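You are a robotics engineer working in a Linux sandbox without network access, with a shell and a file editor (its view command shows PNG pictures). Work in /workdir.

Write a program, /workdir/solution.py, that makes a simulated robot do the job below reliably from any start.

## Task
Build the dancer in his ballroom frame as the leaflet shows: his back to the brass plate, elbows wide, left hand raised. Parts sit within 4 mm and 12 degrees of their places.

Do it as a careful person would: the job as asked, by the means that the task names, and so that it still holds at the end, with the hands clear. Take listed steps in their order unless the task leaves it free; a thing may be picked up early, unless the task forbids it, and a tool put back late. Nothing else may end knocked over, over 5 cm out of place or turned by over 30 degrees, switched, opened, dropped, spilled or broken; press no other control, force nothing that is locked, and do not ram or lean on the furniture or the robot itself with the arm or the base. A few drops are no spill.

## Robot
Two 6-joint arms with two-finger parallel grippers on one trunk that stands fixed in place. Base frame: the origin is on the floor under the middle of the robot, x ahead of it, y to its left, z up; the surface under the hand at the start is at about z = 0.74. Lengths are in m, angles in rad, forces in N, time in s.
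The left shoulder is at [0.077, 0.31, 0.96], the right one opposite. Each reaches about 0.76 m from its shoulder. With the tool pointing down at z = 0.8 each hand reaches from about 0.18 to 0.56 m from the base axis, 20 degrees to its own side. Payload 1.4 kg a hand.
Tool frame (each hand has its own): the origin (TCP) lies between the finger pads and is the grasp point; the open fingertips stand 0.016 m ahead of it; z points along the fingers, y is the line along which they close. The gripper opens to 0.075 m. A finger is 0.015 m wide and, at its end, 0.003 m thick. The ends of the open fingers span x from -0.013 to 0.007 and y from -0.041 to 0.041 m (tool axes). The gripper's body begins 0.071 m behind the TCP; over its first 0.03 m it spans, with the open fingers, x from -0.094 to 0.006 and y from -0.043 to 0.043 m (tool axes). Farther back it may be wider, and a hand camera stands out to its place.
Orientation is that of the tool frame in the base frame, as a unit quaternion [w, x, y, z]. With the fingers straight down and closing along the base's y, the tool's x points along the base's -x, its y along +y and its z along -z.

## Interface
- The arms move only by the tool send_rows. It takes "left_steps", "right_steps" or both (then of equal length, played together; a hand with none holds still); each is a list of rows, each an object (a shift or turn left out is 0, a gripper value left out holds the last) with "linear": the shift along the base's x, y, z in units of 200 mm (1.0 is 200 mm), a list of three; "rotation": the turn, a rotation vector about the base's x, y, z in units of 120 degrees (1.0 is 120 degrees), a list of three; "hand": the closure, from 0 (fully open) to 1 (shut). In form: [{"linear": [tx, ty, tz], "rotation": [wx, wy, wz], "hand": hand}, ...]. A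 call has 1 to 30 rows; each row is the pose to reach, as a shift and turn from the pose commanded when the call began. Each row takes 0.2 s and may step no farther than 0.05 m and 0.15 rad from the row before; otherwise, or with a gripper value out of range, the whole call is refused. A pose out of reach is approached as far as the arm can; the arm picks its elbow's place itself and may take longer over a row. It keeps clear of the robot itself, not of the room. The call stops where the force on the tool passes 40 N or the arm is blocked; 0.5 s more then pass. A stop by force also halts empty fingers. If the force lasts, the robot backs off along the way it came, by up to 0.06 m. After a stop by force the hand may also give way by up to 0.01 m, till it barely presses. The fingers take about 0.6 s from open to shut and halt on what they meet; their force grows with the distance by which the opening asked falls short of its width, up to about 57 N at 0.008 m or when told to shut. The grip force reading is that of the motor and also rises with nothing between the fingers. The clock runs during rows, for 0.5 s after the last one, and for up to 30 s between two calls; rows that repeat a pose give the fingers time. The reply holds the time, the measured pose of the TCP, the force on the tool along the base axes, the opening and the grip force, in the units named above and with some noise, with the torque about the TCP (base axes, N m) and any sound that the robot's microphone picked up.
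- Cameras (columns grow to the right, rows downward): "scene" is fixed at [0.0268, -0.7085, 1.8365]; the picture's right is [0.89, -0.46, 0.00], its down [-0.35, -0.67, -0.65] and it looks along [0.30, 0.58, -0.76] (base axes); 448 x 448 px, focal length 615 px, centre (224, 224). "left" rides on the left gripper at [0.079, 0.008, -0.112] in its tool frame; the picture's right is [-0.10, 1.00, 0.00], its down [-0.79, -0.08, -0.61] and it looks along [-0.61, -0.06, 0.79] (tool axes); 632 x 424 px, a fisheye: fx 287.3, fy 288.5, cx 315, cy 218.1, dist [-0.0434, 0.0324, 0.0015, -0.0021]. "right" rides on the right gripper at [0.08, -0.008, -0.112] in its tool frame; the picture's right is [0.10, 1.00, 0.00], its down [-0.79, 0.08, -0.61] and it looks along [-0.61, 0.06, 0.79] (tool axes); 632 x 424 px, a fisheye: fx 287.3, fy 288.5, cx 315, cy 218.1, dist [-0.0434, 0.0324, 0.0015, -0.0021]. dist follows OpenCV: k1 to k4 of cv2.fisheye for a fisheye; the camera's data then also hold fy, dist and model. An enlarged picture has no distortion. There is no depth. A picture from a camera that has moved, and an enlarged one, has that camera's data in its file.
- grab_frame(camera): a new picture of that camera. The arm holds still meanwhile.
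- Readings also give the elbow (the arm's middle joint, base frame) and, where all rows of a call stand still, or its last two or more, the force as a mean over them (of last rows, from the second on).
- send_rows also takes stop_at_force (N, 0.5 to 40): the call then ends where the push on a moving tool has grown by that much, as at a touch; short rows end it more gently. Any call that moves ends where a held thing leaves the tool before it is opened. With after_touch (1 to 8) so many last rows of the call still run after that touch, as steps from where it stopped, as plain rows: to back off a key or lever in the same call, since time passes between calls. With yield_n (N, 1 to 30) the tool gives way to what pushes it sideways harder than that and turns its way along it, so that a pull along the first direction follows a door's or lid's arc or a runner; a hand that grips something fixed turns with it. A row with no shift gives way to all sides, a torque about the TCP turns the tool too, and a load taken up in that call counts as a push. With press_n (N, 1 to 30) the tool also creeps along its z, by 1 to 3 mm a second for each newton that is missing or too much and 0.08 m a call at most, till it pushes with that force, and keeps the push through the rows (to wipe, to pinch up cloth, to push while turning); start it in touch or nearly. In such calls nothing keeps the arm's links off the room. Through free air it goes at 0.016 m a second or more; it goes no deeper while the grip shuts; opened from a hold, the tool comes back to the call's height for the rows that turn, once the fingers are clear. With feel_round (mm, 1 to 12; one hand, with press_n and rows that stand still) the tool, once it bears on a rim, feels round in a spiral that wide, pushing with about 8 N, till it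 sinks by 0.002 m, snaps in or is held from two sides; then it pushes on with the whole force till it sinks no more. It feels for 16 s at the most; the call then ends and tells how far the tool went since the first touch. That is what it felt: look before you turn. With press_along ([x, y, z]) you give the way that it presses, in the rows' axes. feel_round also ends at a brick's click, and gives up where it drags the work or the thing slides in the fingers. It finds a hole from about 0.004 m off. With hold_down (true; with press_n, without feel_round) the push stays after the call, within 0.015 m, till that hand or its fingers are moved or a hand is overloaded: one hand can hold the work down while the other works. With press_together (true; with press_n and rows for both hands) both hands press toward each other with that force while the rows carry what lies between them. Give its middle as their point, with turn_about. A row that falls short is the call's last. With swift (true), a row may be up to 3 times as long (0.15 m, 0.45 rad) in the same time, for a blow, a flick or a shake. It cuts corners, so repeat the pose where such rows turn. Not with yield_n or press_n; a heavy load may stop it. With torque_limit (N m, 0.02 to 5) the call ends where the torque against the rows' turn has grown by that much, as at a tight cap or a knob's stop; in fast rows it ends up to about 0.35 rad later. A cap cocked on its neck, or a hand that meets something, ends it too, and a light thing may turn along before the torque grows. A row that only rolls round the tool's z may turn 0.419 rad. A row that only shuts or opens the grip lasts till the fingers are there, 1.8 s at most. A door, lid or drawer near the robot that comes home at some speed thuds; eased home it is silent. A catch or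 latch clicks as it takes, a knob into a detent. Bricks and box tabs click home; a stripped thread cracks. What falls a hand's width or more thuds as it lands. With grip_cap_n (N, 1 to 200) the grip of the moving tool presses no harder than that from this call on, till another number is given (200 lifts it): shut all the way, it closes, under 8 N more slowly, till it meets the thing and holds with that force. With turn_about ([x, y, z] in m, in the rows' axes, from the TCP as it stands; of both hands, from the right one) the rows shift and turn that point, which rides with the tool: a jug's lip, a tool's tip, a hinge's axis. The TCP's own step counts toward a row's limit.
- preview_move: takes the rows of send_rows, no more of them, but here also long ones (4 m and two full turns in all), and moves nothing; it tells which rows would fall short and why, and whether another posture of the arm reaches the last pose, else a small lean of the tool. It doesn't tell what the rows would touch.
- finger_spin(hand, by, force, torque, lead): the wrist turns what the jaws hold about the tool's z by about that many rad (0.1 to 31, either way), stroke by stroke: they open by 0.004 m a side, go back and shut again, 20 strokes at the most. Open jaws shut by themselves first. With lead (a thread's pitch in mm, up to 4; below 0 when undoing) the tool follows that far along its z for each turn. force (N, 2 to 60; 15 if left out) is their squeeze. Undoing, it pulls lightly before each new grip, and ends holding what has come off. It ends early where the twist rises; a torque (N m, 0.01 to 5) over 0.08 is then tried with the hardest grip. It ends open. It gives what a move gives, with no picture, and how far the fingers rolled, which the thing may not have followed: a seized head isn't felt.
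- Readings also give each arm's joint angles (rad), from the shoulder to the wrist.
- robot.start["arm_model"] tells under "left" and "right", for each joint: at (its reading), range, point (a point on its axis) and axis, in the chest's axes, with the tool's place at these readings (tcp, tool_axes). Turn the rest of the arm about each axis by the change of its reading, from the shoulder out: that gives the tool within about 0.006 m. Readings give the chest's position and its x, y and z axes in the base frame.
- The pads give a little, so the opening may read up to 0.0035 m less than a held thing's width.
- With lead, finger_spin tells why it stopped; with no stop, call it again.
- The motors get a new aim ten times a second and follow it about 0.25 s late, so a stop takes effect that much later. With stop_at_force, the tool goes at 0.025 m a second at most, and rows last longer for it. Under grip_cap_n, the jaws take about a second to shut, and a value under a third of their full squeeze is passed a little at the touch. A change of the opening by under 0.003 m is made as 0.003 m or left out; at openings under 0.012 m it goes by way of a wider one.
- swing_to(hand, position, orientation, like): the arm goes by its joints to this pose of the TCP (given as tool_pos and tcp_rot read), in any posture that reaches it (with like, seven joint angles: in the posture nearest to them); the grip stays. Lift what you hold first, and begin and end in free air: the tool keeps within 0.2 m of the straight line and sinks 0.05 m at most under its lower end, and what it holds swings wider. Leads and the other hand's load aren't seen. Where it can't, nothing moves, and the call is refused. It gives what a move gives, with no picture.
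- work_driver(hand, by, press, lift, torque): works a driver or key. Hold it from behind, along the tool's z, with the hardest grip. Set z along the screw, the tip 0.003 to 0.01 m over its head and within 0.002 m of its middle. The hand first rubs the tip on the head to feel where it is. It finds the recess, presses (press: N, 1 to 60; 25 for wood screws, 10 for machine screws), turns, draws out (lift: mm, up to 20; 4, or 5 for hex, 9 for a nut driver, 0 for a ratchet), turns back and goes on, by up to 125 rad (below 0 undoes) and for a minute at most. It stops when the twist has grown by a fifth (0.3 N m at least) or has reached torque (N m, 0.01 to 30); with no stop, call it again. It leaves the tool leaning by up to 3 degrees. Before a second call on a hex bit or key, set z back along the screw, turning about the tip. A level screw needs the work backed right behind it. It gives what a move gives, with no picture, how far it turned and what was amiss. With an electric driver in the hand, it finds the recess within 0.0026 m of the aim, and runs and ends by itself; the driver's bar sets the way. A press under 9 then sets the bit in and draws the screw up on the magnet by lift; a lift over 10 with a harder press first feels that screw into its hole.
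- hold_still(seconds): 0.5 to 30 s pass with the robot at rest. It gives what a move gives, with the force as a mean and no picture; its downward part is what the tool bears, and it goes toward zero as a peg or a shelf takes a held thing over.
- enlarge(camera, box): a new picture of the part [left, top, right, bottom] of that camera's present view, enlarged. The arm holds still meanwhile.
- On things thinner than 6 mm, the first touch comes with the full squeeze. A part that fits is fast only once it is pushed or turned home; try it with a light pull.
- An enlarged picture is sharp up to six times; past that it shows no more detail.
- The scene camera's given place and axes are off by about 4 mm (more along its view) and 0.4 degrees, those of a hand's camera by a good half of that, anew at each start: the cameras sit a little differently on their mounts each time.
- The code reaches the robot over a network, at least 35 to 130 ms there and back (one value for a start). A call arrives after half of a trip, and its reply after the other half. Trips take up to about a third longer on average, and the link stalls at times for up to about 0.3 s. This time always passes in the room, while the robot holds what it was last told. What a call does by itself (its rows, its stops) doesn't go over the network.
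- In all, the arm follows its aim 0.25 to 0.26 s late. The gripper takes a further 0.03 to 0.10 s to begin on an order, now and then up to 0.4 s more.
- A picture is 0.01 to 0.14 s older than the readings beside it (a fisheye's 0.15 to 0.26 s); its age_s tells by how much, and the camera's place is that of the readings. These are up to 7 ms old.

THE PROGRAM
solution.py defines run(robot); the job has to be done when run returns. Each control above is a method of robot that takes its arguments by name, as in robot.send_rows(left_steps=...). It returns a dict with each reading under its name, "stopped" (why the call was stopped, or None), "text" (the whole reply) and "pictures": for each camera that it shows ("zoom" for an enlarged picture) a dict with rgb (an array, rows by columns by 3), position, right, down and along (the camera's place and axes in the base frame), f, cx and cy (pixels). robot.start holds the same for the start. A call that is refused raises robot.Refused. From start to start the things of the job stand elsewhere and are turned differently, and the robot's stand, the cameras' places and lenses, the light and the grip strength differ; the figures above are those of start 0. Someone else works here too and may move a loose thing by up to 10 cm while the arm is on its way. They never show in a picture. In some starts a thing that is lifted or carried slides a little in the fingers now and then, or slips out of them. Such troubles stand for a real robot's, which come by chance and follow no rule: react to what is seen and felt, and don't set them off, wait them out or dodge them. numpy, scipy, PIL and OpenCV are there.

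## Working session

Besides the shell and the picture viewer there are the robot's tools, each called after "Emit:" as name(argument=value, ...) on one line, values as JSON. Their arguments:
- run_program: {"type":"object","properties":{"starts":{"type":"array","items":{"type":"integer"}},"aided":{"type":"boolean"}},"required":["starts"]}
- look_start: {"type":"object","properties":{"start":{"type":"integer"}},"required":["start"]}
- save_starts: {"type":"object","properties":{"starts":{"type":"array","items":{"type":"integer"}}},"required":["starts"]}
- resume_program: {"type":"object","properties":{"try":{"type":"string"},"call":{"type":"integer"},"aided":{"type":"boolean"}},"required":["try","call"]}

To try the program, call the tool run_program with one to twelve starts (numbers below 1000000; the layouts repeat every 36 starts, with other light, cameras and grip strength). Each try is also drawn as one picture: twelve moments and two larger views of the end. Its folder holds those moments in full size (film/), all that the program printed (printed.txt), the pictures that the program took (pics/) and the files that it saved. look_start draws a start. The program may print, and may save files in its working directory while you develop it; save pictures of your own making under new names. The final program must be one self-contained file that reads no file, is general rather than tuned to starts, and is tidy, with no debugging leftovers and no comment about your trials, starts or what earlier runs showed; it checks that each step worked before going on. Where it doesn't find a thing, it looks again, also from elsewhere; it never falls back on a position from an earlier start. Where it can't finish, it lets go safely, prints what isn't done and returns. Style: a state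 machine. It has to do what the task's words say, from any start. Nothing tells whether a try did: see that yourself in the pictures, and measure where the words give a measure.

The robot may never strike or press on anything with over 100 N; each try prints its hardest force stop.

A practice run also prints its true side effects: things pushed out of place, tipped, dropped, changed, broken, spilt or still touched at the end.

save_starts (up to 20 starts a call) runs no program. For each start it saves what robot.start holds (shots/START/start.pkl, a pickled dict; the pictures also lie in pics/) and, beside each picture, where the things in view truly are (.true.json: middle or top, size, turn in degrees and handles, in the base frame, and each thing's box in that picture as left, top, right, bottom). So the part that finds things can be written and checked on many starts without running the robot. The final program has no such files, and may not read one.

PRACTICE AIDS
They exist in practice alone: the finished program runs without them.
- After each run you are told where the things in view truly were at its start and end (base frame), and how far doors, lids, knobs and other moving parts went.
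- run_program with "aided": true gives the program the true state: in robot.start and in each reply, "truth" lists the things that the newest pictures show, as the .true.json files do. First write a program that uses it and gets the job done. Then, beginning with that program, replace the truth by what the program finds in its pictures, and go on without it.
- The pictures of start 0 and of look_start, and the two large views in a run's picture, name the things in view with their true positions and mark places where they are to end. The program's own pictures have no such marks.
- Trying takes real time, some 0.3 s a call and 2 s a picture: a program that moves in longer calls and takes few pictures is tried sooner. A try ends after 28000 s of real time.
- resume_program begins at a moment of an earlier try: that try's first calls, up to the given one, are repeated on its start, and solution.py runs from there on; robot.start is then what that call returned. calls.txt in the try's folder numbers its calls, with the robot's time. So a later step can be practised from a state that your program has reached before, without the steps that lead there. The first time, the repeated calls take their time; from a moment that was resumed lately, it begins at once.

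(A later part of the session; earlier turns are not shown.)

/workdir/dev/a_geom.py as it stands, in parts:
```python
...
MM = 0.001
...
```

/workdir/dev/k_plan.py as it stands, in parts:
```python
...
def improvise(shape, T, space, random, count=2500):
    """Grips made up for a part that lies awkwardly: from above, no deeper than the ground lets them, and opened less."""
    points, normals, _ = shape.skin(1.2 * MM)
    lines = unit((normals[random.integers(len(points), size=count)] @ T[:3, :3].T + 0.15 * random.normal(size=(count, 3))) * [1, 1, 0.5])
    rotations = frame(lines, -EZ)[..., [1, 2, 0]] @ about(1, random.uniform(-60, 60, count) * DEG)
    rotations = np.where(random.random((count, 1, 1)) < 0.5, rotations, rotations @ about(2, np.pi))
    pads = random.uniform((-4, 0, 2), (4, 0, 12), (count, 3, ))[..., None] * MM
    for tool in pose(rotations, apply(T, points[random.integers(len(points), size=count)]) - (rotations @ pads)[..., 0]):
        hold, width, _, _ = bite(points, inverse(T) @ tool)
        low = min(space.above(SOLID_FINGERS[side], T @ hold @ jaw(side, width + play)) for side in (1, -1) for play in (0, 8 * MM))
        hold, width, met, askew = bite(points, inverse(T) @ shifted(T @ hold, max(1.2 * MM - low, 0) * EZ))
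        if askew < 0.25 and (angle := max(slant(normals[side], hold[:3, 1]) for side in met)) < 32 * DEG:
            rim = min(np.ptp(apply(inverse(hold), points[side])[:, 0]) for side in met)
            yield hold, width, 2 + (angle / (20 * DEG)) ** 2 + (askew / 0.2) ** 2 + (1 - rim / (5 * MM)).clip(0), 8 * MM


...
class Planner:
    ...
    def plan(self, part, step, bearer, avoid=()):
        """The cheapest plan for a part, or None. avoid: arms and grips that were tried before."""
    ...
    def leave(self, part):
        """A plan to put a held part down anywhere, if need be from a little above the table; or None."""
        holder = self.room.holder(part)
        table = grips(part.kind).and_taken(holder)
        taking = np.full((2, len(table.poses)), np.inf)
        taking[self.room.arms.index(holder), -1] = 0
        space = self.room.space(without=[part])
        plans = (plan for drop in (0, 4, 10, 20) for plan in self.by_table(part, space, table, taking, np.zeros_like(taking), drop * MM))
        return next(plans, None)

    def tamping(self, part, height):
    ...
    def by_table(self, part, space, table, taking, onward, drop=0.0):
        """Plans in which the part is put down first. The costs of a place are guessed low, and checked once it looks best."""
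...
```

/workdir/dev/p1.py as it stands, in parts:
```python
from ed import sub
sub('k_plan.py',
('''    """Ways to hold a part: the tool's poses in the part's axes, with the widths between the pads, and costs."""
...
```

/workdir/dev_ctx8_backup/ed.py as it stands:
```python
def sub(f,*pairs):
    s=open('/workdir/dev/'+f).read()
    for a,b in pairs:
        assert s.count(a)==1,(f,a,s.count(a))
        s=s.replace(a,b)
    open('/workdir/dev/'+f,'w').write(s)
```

```bash
cd /workdir/dev; python - <<'EOF'
from ed import sub
sub('k_plan.py',
('''        plans = (plan for drop in (0, 4, 10, 20) for plan in self.by_table(part, space, table, taking, np.zeros_like(taking), drop * MM))
        return next(plans, None)
''','''        plans = [plan for drop in (0, 4, 10, 20) for plan in self.by_table(part, space, table, taking, np.zeros_like(taking), drop * MM)]
        return min(plans, key=lambda plan: plan.cost + plan.release / MM, default=None)
'''),('(count, 3, ))','(count, 3))'))
EOF
(python t5.py 16 4 8 3 0 1 2 > /tmp/a.txt 2>&1 &  python t5.py 5 9 7 10 14 15 17 > /tmp/b.txt 2>&1 &) ; sed -n 22,165p a_geom.py | grep -n "^def \|^[A-Z_, ]* = \|^class "; grep -n "^def \|^[A-Z_, ]* = \|^class \|    def " b_shape.py; python -c "import pyflakes" ; python --version
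```

```text
1:def unit(v):
6:def cross(a, b):
11:def turn(vector):
19:def turn_vector(matrix):
23:def pose(rotation=None, position=(0, 0, 0)):
33:def inverse(T):
38:def apply(T, points):
45:def shifted(T, offset):
51:def gap(A, B):
57:def between(A, B, share):
63:def grid(*axes):
68:def frame(z, x_hint):
75:def about(axis, angle):
91:BASE = {'left': np.array([0.06, 0.3, 0.96]), 'right': np.array([0.06, -0.3, 0.96])}
92:JOINT_AXES = (2, 1, 1, 1, 2, 0)
93:JOINT_OFFSETS = np.array([[0, 0, 0], [0.02, 0, 0], [0, 0, 0.264], [0.245, 0, 0.06], [0.074, 0, 0], [0, 0, 0]])
94:FLANGE_TO_TOOL = pose([[0, 0, 1], [0, 1, 0], [-1, 0, 0]], [0.1663, 0, -0.044])
95:JOINT_LOW = np.array([-2.2, -1.536, -1.536, -1.536, -1.536, -2.059])
96:JOINT_HIGH = np.array([2.2, 2.059, 1.483, 1.536, 1.536, 2.059])
99:def links(side, q):
102:    T = pose(position=BASE[side])
105:        T = T @ pose(about(JOINT_AXES[j], q[..., j]), JOINT_OFFSETS[j])
110:def forward(side, q):
114:def solve_joints(side, T):
119:    R = about(2, -base) @ flange[..., :3, :3]
134:def slack(q):
140:def jacobian(side, q, point):
6:GREY, BLACK, WHITE, WOOD, RED, GREEN, BROWN, STEEL, BRASS, PAPER, BLUE = range(11)
7:OUTLINE, CREASE, HOLE, PRINT = range(4)
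10:class Piece:
13:    def __init__(self, rings, colour, seen=True, solid=True):
32:    def depth(self, points):
36:    def hides(self, points, eye):
44:    def skin(self, spacing):
61:class Mark:
64:    def __init__(self, corners, normal, kind=HOLE, colour=BLACK):
73:class Shape:
76:    def __init__(self, *items):
91:    def depth(self, points):
94:    def distance(self, points):
107:    def hides(self, points, eye):
120:    def skin(self, spacing):
130:    def cloud(self):
144:    def lines(self, eye, spacing):
161:    def contour(self, eye, spacing):
176:def bundled(points, size):
184:def oval(a, b, power=2.0, count=24):
190:def square(a, b=None, angle=0):
195:def ring(outline, level, at=(0, 0), axis=2):
200:def loft(colour, sections, power=2.0, at=(0, 0), axis=2, count=24):
206:def lathe(colour, sections, at=(0, 0), axis=2, count=24):
210:def block(colour, x, y, z, seen=True):
215:def peg(at, low, high, angle=0, half=3.0, colour=STEEL, tip=(1.4, 2.2)):
220:def hole(at, level, facing, angle=0, half=3.05):
224:def stick(colour, start, end, radii, count=12):
229:def hollowed(rings, colour):
234:def rounded(corners, radius):
Python 3.13.15Traceback (most recent call last):
  File "<string>", line 1, in <module>
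    import pyflakes
ModuleNotFoundError: No module named 'pyflakes'
```

```bash
cd /workdir/runs/031_start2; ls; ls pics | head -5; tail -5 calls.txt | cut -c1-600; du -sh /workdir/runs; df -h /workdir | tail -1; cat pics/$(ls pics | grep json | head -1) | head -c 700
```

```text
calls.txt
ck
film
film.png
glides.txt
log.txt
pics
printed.txt
replies.pkl
solution.py
start.pkl
v
590_right.json
590_right.png
593_left.json
593_left.png
596_right.json
574 973.7 s send_rows
575 974.8 s hold_still
576 974.9 s grab_frame
577 975.6 s enlarge
578 975.7 s enlarge
9.0G	/workdir/runs
/dev/vda        252G   11G   71G  14% /
{"position": [0.515, 0.0039, 1.07], "right": [0.873, 0.3513, -0.3385], "down": [0.102, -0.81, -0.5774], "along": [-0.477, 0.4695, -0.743], "f": 287.3, "cx": 315.0, "cy": 218.1, "fy": 288.5, "dist": [-0.0434, 0.0324, 0.0015, -0.0021], "model": "fisheye", "age_s": 0.192}
```

```bash
cat /tmp/a.txt; echo ------; cat /tmp/b.txt; ps aux | grep t5 | head
```

```text
start 16 [0.45 0.18] yaw -90
  left scapula       5s  [l a15.4 w4 l16>air14.1] [r a10.1 w19 l68>air7.5] [l s5.3 w36 l89>seat2.3 l46 r8]
------
agent     8416  0.0  0.0   4320  2692 ?        S    23:37   0:00 grep t5
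```

```bash
cd /workdir/dev; cat l_job.py
```

```text
from k_plan import *


# ---------------------------------------------------------------- the job

MOST_SETBACKS, MOST_GRIPS, MOST_SEARCHES, MOST_REVIEWS = 15, 20, 3, 4    # for one step; the reviews for the whole job
LIGHT_GRIP = 6    # N
TILTS = np.array([(0, 0, 0), (1, 0, 0), (-1, 0, 0), (0, 1, 0), (0, -1, 0), (0, 0, 0)]) * 1.5 * DEG


class Job:
    """A state machine. Each state does one thing, checks it, and gives the next state."""

    def __init__(self, robot):
        self.room = Room(robot)
        self.finder, self.planner = Finder(self.room), Planner(self.room)
        self.built, self.part, self.plan = {}, None, None
        self.at_peg, self.reviewed, self.reviews = False, False, 0
        self.take_up(STEPS[0])

    def run(self):
        state = self.survey
        while state:
            state = self.advance(state)

    def advance(self, state):
        try:
            return state()
        except Setback as setback:
            print(f'{self.step.name}: {setback}')
            self.setbacks += 1
            return self.recover if self.setbacks <= MOST_SETBACKS else self.finish

    # ------------------------------------------------------------ helpers

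    @property
    def arm(self):
        return self.plan.arm

    @property
    def bearer(self):
        return self.built.get(self.step.bearer, self.room.plinth)

    @property
    def seat(self):
        return self.bearer.pose @ self.plan.goal

    @property
    def depth(self):
        """How far the mouth of the hole is below the tip of the peg."""
        return self.step.length - self.off_seat()[2]

    def take_up(self, step):
        self.step, self.avoid = step, []
        self.setbacks = self.grips = self.searches = self.looks = self.tamps = 0

    def tool_at(self, height, aside=0, turned=(0, 0, 0)):
        """The tool's pose in which the held part is that high above its seat."""
        return self.seat @ pose(turn(turned), height * EZ + aside) @ inverse(self.part.T)

    def off_seat(self):
        """How the part is shifted and turned from its seat."""
        return twist(inverse(self.seat) @ self.part.pose)

    def has_slid(self):
        shift, angle = gap(inverse(self.part.T), self.plan.hold)
        return shift > 3.5 * MM or angle > 7 * DEG

    def take_stock(self, arm):
        before = self.room.plinth.pose
        self.finder.take_stock(arm, [])
        shift, angle = gap(before, self.room.plinth.pose)
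        if shift > 10 * MM or angle > 6 * DEG:
            raise Setback('the plinth has moved')

    def go(self, tool):
        """Takes the working hand to a pose; it looks around before it leaves the open."""
        arm, other = self.arm, self.arm.other
        crossed = (tool - other.tool)[1, 3] * BASE[arm.side][1] < 0
        if not other.held and gap(arm.tool, tool)[0] > 0.1 and (crossed or gap(other.tool, tool)[0] < 0.22):
            self.room.dismiss(other)
        self.room.travel(arm, tool, make_way=not other.held)
        self.take_stock(arm)
        arm.home_in(tool, 2.5 * MM)

    def watch(self, points, work, dislike=None):
        """Sets the other arm's camera to see the points, best from across the working arm's view."""
        room, watcher = self.room, self.arm.other
        own = unit((work[0] @ self.arm.camera)[:3, 3] - points.mean(0))
        dislike = dislike or (lambda ways: 4 * (ways @ own) ** 2 + 2 * np.abs(ways[:, 2] - 0.4))
        if room.visit(watcher, points, 0.26, dislike, work, self.part):
            self.take_stock(watcher)
        else:
            room.park(watcher)

    def watch_part(self, work, dislike=None):
        self.watch(apply(self.part.pose, self.part.shape.skin(self.part.shape.radius / 2)[0]), work, dislike)

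    def look(self, point, width):
        """Enlarged pictures of a place from each hand that faces it."""
        return [self.room.snap(arm, point, width) for arm in self.room.arms if arm.faces(point)]

    def look_at_part(self):
        return self.look(self.part.middle, 2.2 * self.part.shape.radius + 30 * MM)

    def near_peg(self, play):
        """The parts of the figure around the peg. They may have given way by the play, where they were touched."""
        tip = apply(self.seat, self.step.length * EZ)
        near = [thing for thing in self.built.values() if thing is self.bearer or np.linalg.norm(thing.middle - tip) < 0.08]
        for thing in near:
            self.room.belief.loosen(thing, thing.scatter(play, 0.4 * play, 30 * play, 10 * play))
        return near

    def look_at_peg(self, reach, play=0.0):
        """Learns how the held part stands to the figure."""
        room, part = self.room, self.part
        points = np.concatenate([apply(part.pose, part.shape.hull), [apply(self.seat, (self.step.length - 0.03) * EZ)]])
        middle = (points.min(0) + points.max(0)) / 2
        pictures = self.look(middle, 2 * np.linalg.norm(points - middle, axis=1).max() + 25 * MM)
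        room.belief.loosen(part, part.scatter(0.2 * reach, 0.05 * reach, 2 * reach, 6 * reach, self.arm.tool[:3, 1]))
        room.belief.loosen(room.plinth, room.plinth.scatter(0.1 * reach, 0, 0, reach))
        verdict = room.observe(pictures, [part, room.plinth] + self.near_peg(play) + self.arm.fingers, reach)
        print('   peg',len(pictures),' '.join(f'{t.kind[:6]}:{v:.2f}' for t,v in verdict.items() if v is not None),'off',self.off_seat()*1000,'hold',twist(inverse(self.plan.hold)@inverse(part.T))*1000) #DBG
        if min(verdict[part] or 0, verdict[self.bearer] or 0) < 0.35:
            raise Setback('the part or its peg is not where it should be')

    def look_from_both_sides(self, points, distance):
        """Sets both cameras to see the points, from other sides than the present ones."""
        room, middle = self.room, points.mean(0)
        earlier = [unit((arm.tool @ arm.camera)[:3, 3] - middle) for arm in room.arms]
        for arm in room.arms:
            if room.visit(arm, points, distance, lambda ways: 2 * np.abs(ways[:, 2] - 0.35) + crowding(ways, earlier, 0.9), subject=self.part):
                earlier.append(unit((arm.tool @ arm.camera)[:3, 3] - middle))
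                self.finder.take_stock(arm, [])

    def feel(self, aside, yaw):
        """Presses the part gently on the peg's tip; gives how deep it got."""
        for force in (1, 2):
            self.arm.press_down(self.tool_at(self.step.length - 2 * MM, aside, yaw * EZ), force, (6 + 4 * force) * MM)
            print('   feel',aside[:2]*1000,'%.1f'%(yaw/DEG),force,(self.off_seat()-np.r_[0,0,self.step.length,0,0,0])*1000) #DBG
            if not 3.3 * MM < self.depth < ON_PEG:
                break
        return self.depth

    def threaded(self):
        """Whether the hole has found the peg; where it feels so, a look has to bear that out."""
        if self.depth < ON_PEG:
            return False
        self.look_at_peg(4 * MM, 1 * MM)
        return self.depth >= ON_PEG - 0.5 * MM

    def sunk(self):
        """How deep the part sits on the step's peg, in whatever way; nothing if it is elsewhere."""
        x, y, z = apply(inverse(self.bearer.pose @ self.step.seat), self.part.pose[:3, 3])
        return max(self.step.length - z, 0) if np.hypot(x, y) < 8 * MM and z > -5 * MM else 0

    def close_on(self, arm, part, hold):
        """Shuts the fingers; tells whether they met the part."""
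        arm.grip(0)
        print('   width %.1f %.1f'%(self.plan.width*1000,arm.opening*1000),'miss',twist(inverse(part.pose@hold)@arm.tool)*1000) #DBG
        if not max(self.plan.width - 6 * MM, EMPTY) < arm.opening < self.plan.width + 3 * MM:
            return False
        miss = apply(inverse(arm.tool), (part.pose @ hold)[:3, 3]) * [1, 0, 1]
        arm.held = part
        self.room.assume(part, arm.tool @ pose(position=miss) @ inverse(hold), arm.hand)
        return True

    def let_go(self, arm, wider):
        arm.held = None
        arm.grip(arm.opening + 1.5 * MM + wider)
        ways = backed(arm.tool[None], np.linspace(BACK_OFF, BACK_OFF / 2, 5)[:, None])
        arm.glide(ways[np.append(slack(arm.hand.joints(ways[:-1])) > 0.02, True).argmax()], 8 * MM)

    # ------------------------------------------------------------ states

    def survey(self):
        self.finder.survey()
        return self.seek if self.finder.missing else self.choose

    def choose(self):
        """Takes up the leaflet's next step, with the part that is easiest to bring."""
        step = next((step for step in STEPS if step.name not in self.built), None)
        self.part = self.plan = None
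        if step is None:
            return self.finish if self.reviewed or self.reviews >= MOST_REVIEWS else self.review
        if step is not self.step:
            self.take_up(step)
        loose = [part for part in self.room.loose if part.kind == step.kind]
        if not loose or self.room.lost or self.finder.plinth_lost:
            return self.seek
        plans = list(filter(None, [self.planner.plan(part, step, self.bearer, self.avoid) for part in loose]))
        if not plans:
            raise Setback('no hand can take the part')
        self.plan = min(plans, key=lambda plan: plan.cost)
        self.part = self.plan.part
        return self.approach

    def decide(self):
        """Plans the part's next move from where it is now."""
        plan = self.planner.plan(self.part, self.step, self.bearer, self.avoid)
        if plan is None:
            raise Setback('no way is known to bring the part to its peg')
        self.plan = plan
        if self.grips > MOST_GRIPS:
            return self.finish
        if self.arm.held is not self.part:
            return self.approach
        return {'seat': self.carry, 'table': self.put_down, 'air': self.offer}[plan.way]

    def approach(self):
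        """Brings the open hand before the part, and looks at it closely."""
        room, arm, part = self.room, self.arm, self.part
        tool = part.pose @ self.plan.hold
        room.withdraw(arm)
        arm.grip(self.plan.opening)
        self.go(backed(tool, BACK_OFF))
        if not room.holder(part):
            self.watch_part([tool, backed(tool, BACK_OFF), shifted(tool, LIFT * EZ)])
        if not self.finder.examine(part, self.look_at_part(), variants(part.kind)):
            self.part = part if room.holder(part) else room.remove(part)
            raise Setback('the part is not where it was')
        shift, angle = gap(tool, part.pose @ self.plan.hold)
        if shift < 6 * MM and angle < 10 * DEG:
            return self.take
        self.grips += 0.5
        return self.decide

    def take(self):
        """Closes the fingers on the part, and frees it from the table or from the other hand."""
        room, arm, part, plan = self.room, self.arm, self.part, self.plan
        giver = room.holder(part)
        self.grips += 1
        self.avoid.append((arm, plan.hold))
        arm.home_in(backed(part.pose @ plan.hold, 16 * MM), 2 * MM)
        room.observe(self.look_at_part(), [part] + arm.fingers, 3 * MM)
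        arm.home_in(backed(part.pose @ plan.hold, 16 * MM), 2 * MM)
        arm.glide(part.pose @ plan.hold, 4 * MM, free=False)
        if not self.close_on(arm, part, plan.hold):
            self.let_go(arm, max(plan.opening - arm.opening, 6 * MM))
            raise Setback('the fingers missed the part')
        if giver:
            self.let_go(giver, 8 * MM)
        else:
            arm.glide(shifted(arm.tool, (LIFT + self.sunk()) * EZ), 5 * MM)
        return self.gauge

    def gauge(self):
        """Measures how the part sits in the fingers."""
        part = self.part
        if not self.arm.other.faces(part.middle):
            self.watch_part([self.arm.tool])
        pictures = self.look_at_part()
        seen = self.finder.examine(part, pictures, variants(part.kind))
        if seen and part.kind in ROUND and hole_turn(part.shape, part.pose, pictures) is None:
            self.watch_part([self.arm.tool], lambda ways: 6 * (0.8 - np.abs(ways @ part.pose[:3, 2])).clip(0))
            seen = self.finder.examine(part, self.look_at_part(), variants(part.kind))
        if not seen:
            raise Setback('the part is not to be seen in the fingers')
        return self.decide

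    def put_down(self):
        """Sets the part on a free place of the table."""
        room, arm, part = self.room, self.arm, self.part
        self.go(shifted(self.plan.goal, LIFT * EZ) @ inverse(part.T))
        room.belief.loosen(part, part.scatter(*GRIP_PLAY, arm.tool[:3, 1]))
        room.observe(self.look_at_part(), [part] + arm.fingers, 4 * MM)
        arm.glide(shifted(self.plan.goal, (self.plan.release + 4 * MM) * EZ) @ inverse(part.T))
        arm.glide(shifted(self.plan.goal, (self.plan.release - 1.5 * MM) * EZ) @ inverse(part.T), 2 * MM, free=False)
        print('   down',twist(inverse(self.plan.goal)@part.pose)*1000) #DBG
        room.assume(part, self.plan.goal, room.mat_near(part.middle))
        self.let_go(arm, 11 * MM)
        return self.decide if part.kind == self.step.kind and self.step.name not in self.built else self.choose

    def offer(self):
        """Holds the part out for the other hand."""
        self.grips += 0.5
        self.room.dismiss(self.arm.other)
        self.go(self.plan.goal @ inverse(self.part.T))
        return self.decide

    def carry(self):
        """Brings the part above its peg."""
        step, plan = self.step, self.plan
        if plan.goal[2, 2] < 0:
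            plan.goal, plan.hold = plan.goal @ RING_FLIP, RING_FLIP @ plan.hold
            self.room.assume(self.part, self.part.pose @ RING_FLIP, self.arm.hand)
        self.go(self.tool_at(step.length + STAND_OFF))
        work = [self.tool_at(step.length + h) for h in (3 * MM, STAND_OFF)] + [backed(self.tool_at(plan.release), d) for d in (0, BACK_OFF)]
        self.watch(apply(self.seat, np.concatenate([ring(square(0.006), step.length + h) for h in (-0.006, 0.002, 0.008)])), work)
        self.look_at_peg(6 * MM)
        return self.gauge if self.has_slid() else self.align

    def align(self):
        """Brings the hole just above the peg's tip, till a look no longer tells anything new."""
        self.at_peg = True
        for height in (9 * MM, 3.5 * MM, 3.5 * MM, 3.5 * MM):
            self.arm.glide(self.tool_at(self.step.length + height), 5 * MM)
            before = self.off_seat()
            print('   glided',before*1000) #DBG
            self.look_at_peg(3 * MM)
            news = self.off_seat() - before
            if height < 5 * MM and np.linalg.norm(news[:3]) < 0.7 * MM and np.linalg.norm(news[3:]) < 2 * DEG:
                break
        return self.thread

    def thread(self):
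        """Lowers the hole over the peg's tip. Where the part lands on the tip, it feels around for the hole;
        where the tip enters but the square doesn't, it turns the part a little each way."""
        arm, length = self.arm, self.step.length
        for radius, turns in ((2 * MM, 3), (3.2 * MM, 8), (1.5 * MM, 8)):
            arm.home_in(self.tool_at(length + 3.5 * MM), 1.2 * MM, 3 * MM)
            arm.glide(self.tool_at(length - 6.5 * MM), 1.5 * MM, free=False)
            print('   tap',(self.off_seat()-np.r_[0,0,self.step.length,0,0,0])*1000) #DBG
            if self.threaded():
                return self.lower
            places, depths = np.append([np.zeros(3)], ring(oval(radius, radius, count=9 if radius > 2 * MM else 6), 0), 0), []
            for aside in places:
                depths.append(self.feel(aside, 0))
                if depths[-1] > min(min(depths) + 1.4 * MM, 3 * MM):
                    break
            for yaw in np.outer((1, -1), np.arange(1, turns + 1)).ravel() * 1.5 * DEG:
                if self.threaded():
                    return self.lower
                self.feel(places[np.argmax(depths)], yaw)
            if self.threaded():
                return self.lower
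            arm.glide(self.tool_at(length + 3.5 * MM), 3 * MM)
            self.look_at_peg(4 * MM, 1 * MM)
        self.avoid.append((arm, self.plan.hold))
        raise Setback('the hole does not find the peg')

    def lower(self):
        """Guides the part down its peg in a light grip, in which it can set itself straight, and lets go.
        Where the part sticks, it is pressed and rocked."""
        room, arm, part, plan = self.room, self.arm, self.part, self.plan
        off = self.off_seat()
        if np.linalg.norm(off[:2]) > 3.5 * MM:
            raise Setback('the part went beside its peg')
        part.put(self.seat @ untwist(off * [0, 0, 1, 1, 1, 0]), arm.hand)
        arm.grip(0, LIGHT_GRIP)
        print('   light %.1f %.1f'%(arm.opening*1000,arm.robot.last[arm.side+'_gripper_force'])) #DBG
        for tilt in TILTS:
            while (height := self.off_seat()[2]) > plan.release + 1 * MM:
                aim = max(height - 18 * MM, plan.release - 4 * MM)
                arm.glide(self.tool_at(aim), 4 * MM, free=False)
                print('   lowered',self.off_seat()*1000) #DBG
                if self.off_seat()[2] > (height + max(aim, 0)) / 2:
                    break
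            if (height := self.off_seat()[2]) < plan.release + 1.5 * MM:
                break
            arm.press_down(self.tool_at(height, turned=tilt), 2.5, height - plan.release + 8 * MM)
            print('   pressed',self.off_seat()*1000) #DBG
        arm.glide(self.tool_at(max(self.off_seat()[2] - 1 * MM, 0)), 4 * MM, free=False)
        slides = np.arange(3 * MM, min(off[2] - self.off_seat()[2] + 3 * MM, 20 * MM), 3 * MM)
        self.finder.examine(part, self.look_at_part(), pose(position=np.outer(slides, EZ)))
        print('   before letting go',self.off_seat()*1000) #DBG
        if self.depth < ON_PEG - 1.5 * MM:
            raise Setback('the part has slid in the fingers instead of down its peg')
        room.assume(part, self.seat, room.plinth)
        self.looks = self.tamps = 0
        self.let_go(arm, 6 * MM)
        return self.verify

    def verify(self):
        """Checks that the part sits on its seat; if in doubt, it looks again from elsewhere."""
        room, part, length = self.room, self.part, self.step.length
        room.belief.loosen(room.plinth, room.plinth.scatter(1.5 * MM, 0, 0, 0.02))
        self.near_peg(1 * MM)
        figure, reach = [room.plinth] + list(self.built.values()), length * bool(self.looks)
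        room.assume(part, self.seat, room.plinth)
        if self.looks or not any(arm.faces(part.middle) for arm in room.arms):
            self.look_from_both_sides(apply(self.seat, part.shape.skin(part.shape.radius / 2)[0]), 0.22)
        pictures = self.look(part.middle + reach / 2 * EZ, 2.2 * part.shape.radius + reach + 45 * MM)
        room.observe(pictures, figure, 5 * MM)
        moves = [pose(position=height * EZ) for height in np.arange(0, max(reach, 9 * MM), 4 * MM)]
        moves += [pose(turn(axis * angle), (length - 2 * MM) * EZ) for axis in around(angles=range(0, 360, 45)) for angle in (0.2, 0.5) if reach]
        seen = self.finder.examine(part, pictures, moves)
        off = self.off_seat()
        aside, turned = np.linalg.norm(off[:2]), np.linalg.norm(off[3:])
        print('   verify',seen,off*1000) #DBG
        if seen and aside < 3 * MM and turned < 10 * DEG and -4 * MM < off[2] < 2.5 * MM:
            part.put(shifted(self.seat, off[2] * EZ), room.plinth)
            room.belief.restart(part, part.scatter(*SEAT_PLAY))
            room.observe(pictures, figure + [part], 2 * MM)
            print('   seated',self.off_seat()*1000,'on plinth',twist(part.T)*1000) #DBG
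            self.built[self.step.name], self.at_peg, self.reviewed = part, False, False
            return self.choose
        self.looks += 1
        if self.looks < (2 if seen else 3):
            return self.verify
        if seen and aside < 4 * MM and turned < 20 * DEG and self.depth > 3 * MM and self.tamps < 2:
            return self.tamp
        self.at_peg = False
        if seen:
            room.assume(part, part.pose, room.table)
        else:
            self.part = room.remove(part)
        raise Setback('the part does not sit on its seat')

    def tamp(self):
        """Pushes a part that has stuck on its peg down with the shut fingertips."""
        room, part, height = self.room, self.part, max(self.off_seat()[2], 0)
        self.looks, self.tamps = 1, self.tamps + 1
        if found := self.planner.tamping(part, height):
            arm = self.plan.arm = found[0]
            touch = found[1]
            room.withdraw(arm)
            arm.grip(0, LIGHT_GRIP)
            before = [backed(shifted(part.pose @ touch, 5 * MM * EZ), distance) for distance in (0, BACK_OFF)]
            self.go(before[1])
            self.watch_part(before)
            for distance in (12 * MM, 0):
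                room.observe(self.look_at_part(), [part, room.plinth] + self.near_peg(0) + arm.fingers, 4 * MM)
                arm.home_in(backed(shifted(part.pose @ touch, 5 * MM * EZ), distance), 1 * MM, 4 * MM)
            arm.glide(shifted(part.pose @ touch, -(height + self.tamps * 2 * MM) * EZ), 1.5 * MM, free=False)
            print('   tamped',twist(inverse(part.pose)@arm.tool@inverse(touch))*1000,height*1000) #DBG
            arm.glide(before[0], 3 * MM, free=False)
            arm.glide(before[1])
        return self.verify

    def review(self):
        """Looks the figure over, and takes up again the steps whose parts have come off."""
        room = self.room
        self.reviews += 1
        figure = [room.plinth] + list(self.built.values())
        points = np.concatenate([apply(thing.pose, thing.shape.hull[::6]) for thing in figure[-10:]])
        self.look_from_both_sides(points, 0.3)
        middle = (points.min(0) + points.max(0)) / 2
        verdict = room.observe(self.look(middle, 2 * np.linalg.norm(points - middle, axis=1).max() + 0.04), figure, 5 * MM, 100)
        print('   review',' '.join(f'{t.kind[:12]}:{v:.2f}' for t,v in verdict.items() if v is not None)) #DBG
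        self.reviewed = True
        for step in reversed(STEPS):
            part = self.built.get(step.name)
            if part and (verdict[part] or 1) < 0.25 and not any(later.name in self.built and later.locks(step) for later in STEPS):
                print(f'the {step.name} has come off')
                room.remove(self.built.pop(step.name))
        return self.choose

    def recover(self):
        """Frees the hands after a setback, and finds out what they still hold."""
        room = self.room
        if room.plinth is None:
            return self.survey if self.finder.missing == KIT else self.choose
        for arm in room.arms:
            if arm.held:
                arm.grip(0)
            if arm.held and arm.opening < EMPTY:
                part, arm.held = arm.held, None
                if self.at_peg:
                    room.assume(part, self.seat, room.plinth)
                else:
                    self.part = room.remove(part)
            elif arm.held and self.at_peg:
                arm.glide(shifted(arm.tool, max(self.depth + STAND_OFF, 0) * EZ), 3 * MM, free=False)
                self.at_peg = False
        holder = self.part and room.holder(self.part)
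        for arm in room.arms:
            room.withdraw(arm)
            if arm is not holder and not self.at_peg:
                room.dismiss(arm)
        if self.at_peg:
            return self.verify
        if holder:
            self.finder.look_at_plinth(holder.other)
            self.plan.arm = holder
            return self.gauge if self.setbacks % 3 and not self.finder.plinth_lost else self.set_aside
        return self.review if self.built and self.setbacks % 4 == 0 else self.choose

    def set_aside(self):
        """Puts the part down, to begin its step afresh."""
        self.plan = self.planner.leave(self.part) or self.plan
        return self.put_down if self.plan.way == 'table' else self.gauge

    def seek(self):
        """Looks for what has gone astray: first around where it was last, then all over the table."""
        room, finder = self.room, self.finder
        places = [apply(inverse(room.table.T), place)[:2] for place in room.lost] + [np.zeros(2)] * finder.plinth_lost
        for place in places:
            if finder.missing or finder.plinth_lost:
                finder.comb(place - 0.14, place + 0.14)
        if finder.missing or finder.plinth_lost:
            self.searches += 1
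            finder.comb(*WHOLE_AREA)
        room.lost = []
        return self.choose if self.searches < MOST_SEARCHES or not (finder.missing or finder.plinth_lost) else self.finish

    def finish(self):
        """Leaves the hands empty and clear, and tells what isn't done."""
        room = self.room
        for arm in room.arms * 2:
            try:
                if arm.held and arm.opening > EMPTY and (plan := self.planner.leave(arm.held)):
                    self.part, self.plan = arm.held, plan
                    self.put_down()
                room.dismiss(arm)
            except Setback as setback:
                print(f'while clearing the hands: {setback}')
        undone = [step.name for step in STEPS if step.name not in self.built]
        print('Not done: ' + ', '.join(undone) if undone else 'The dancer is built.')
```

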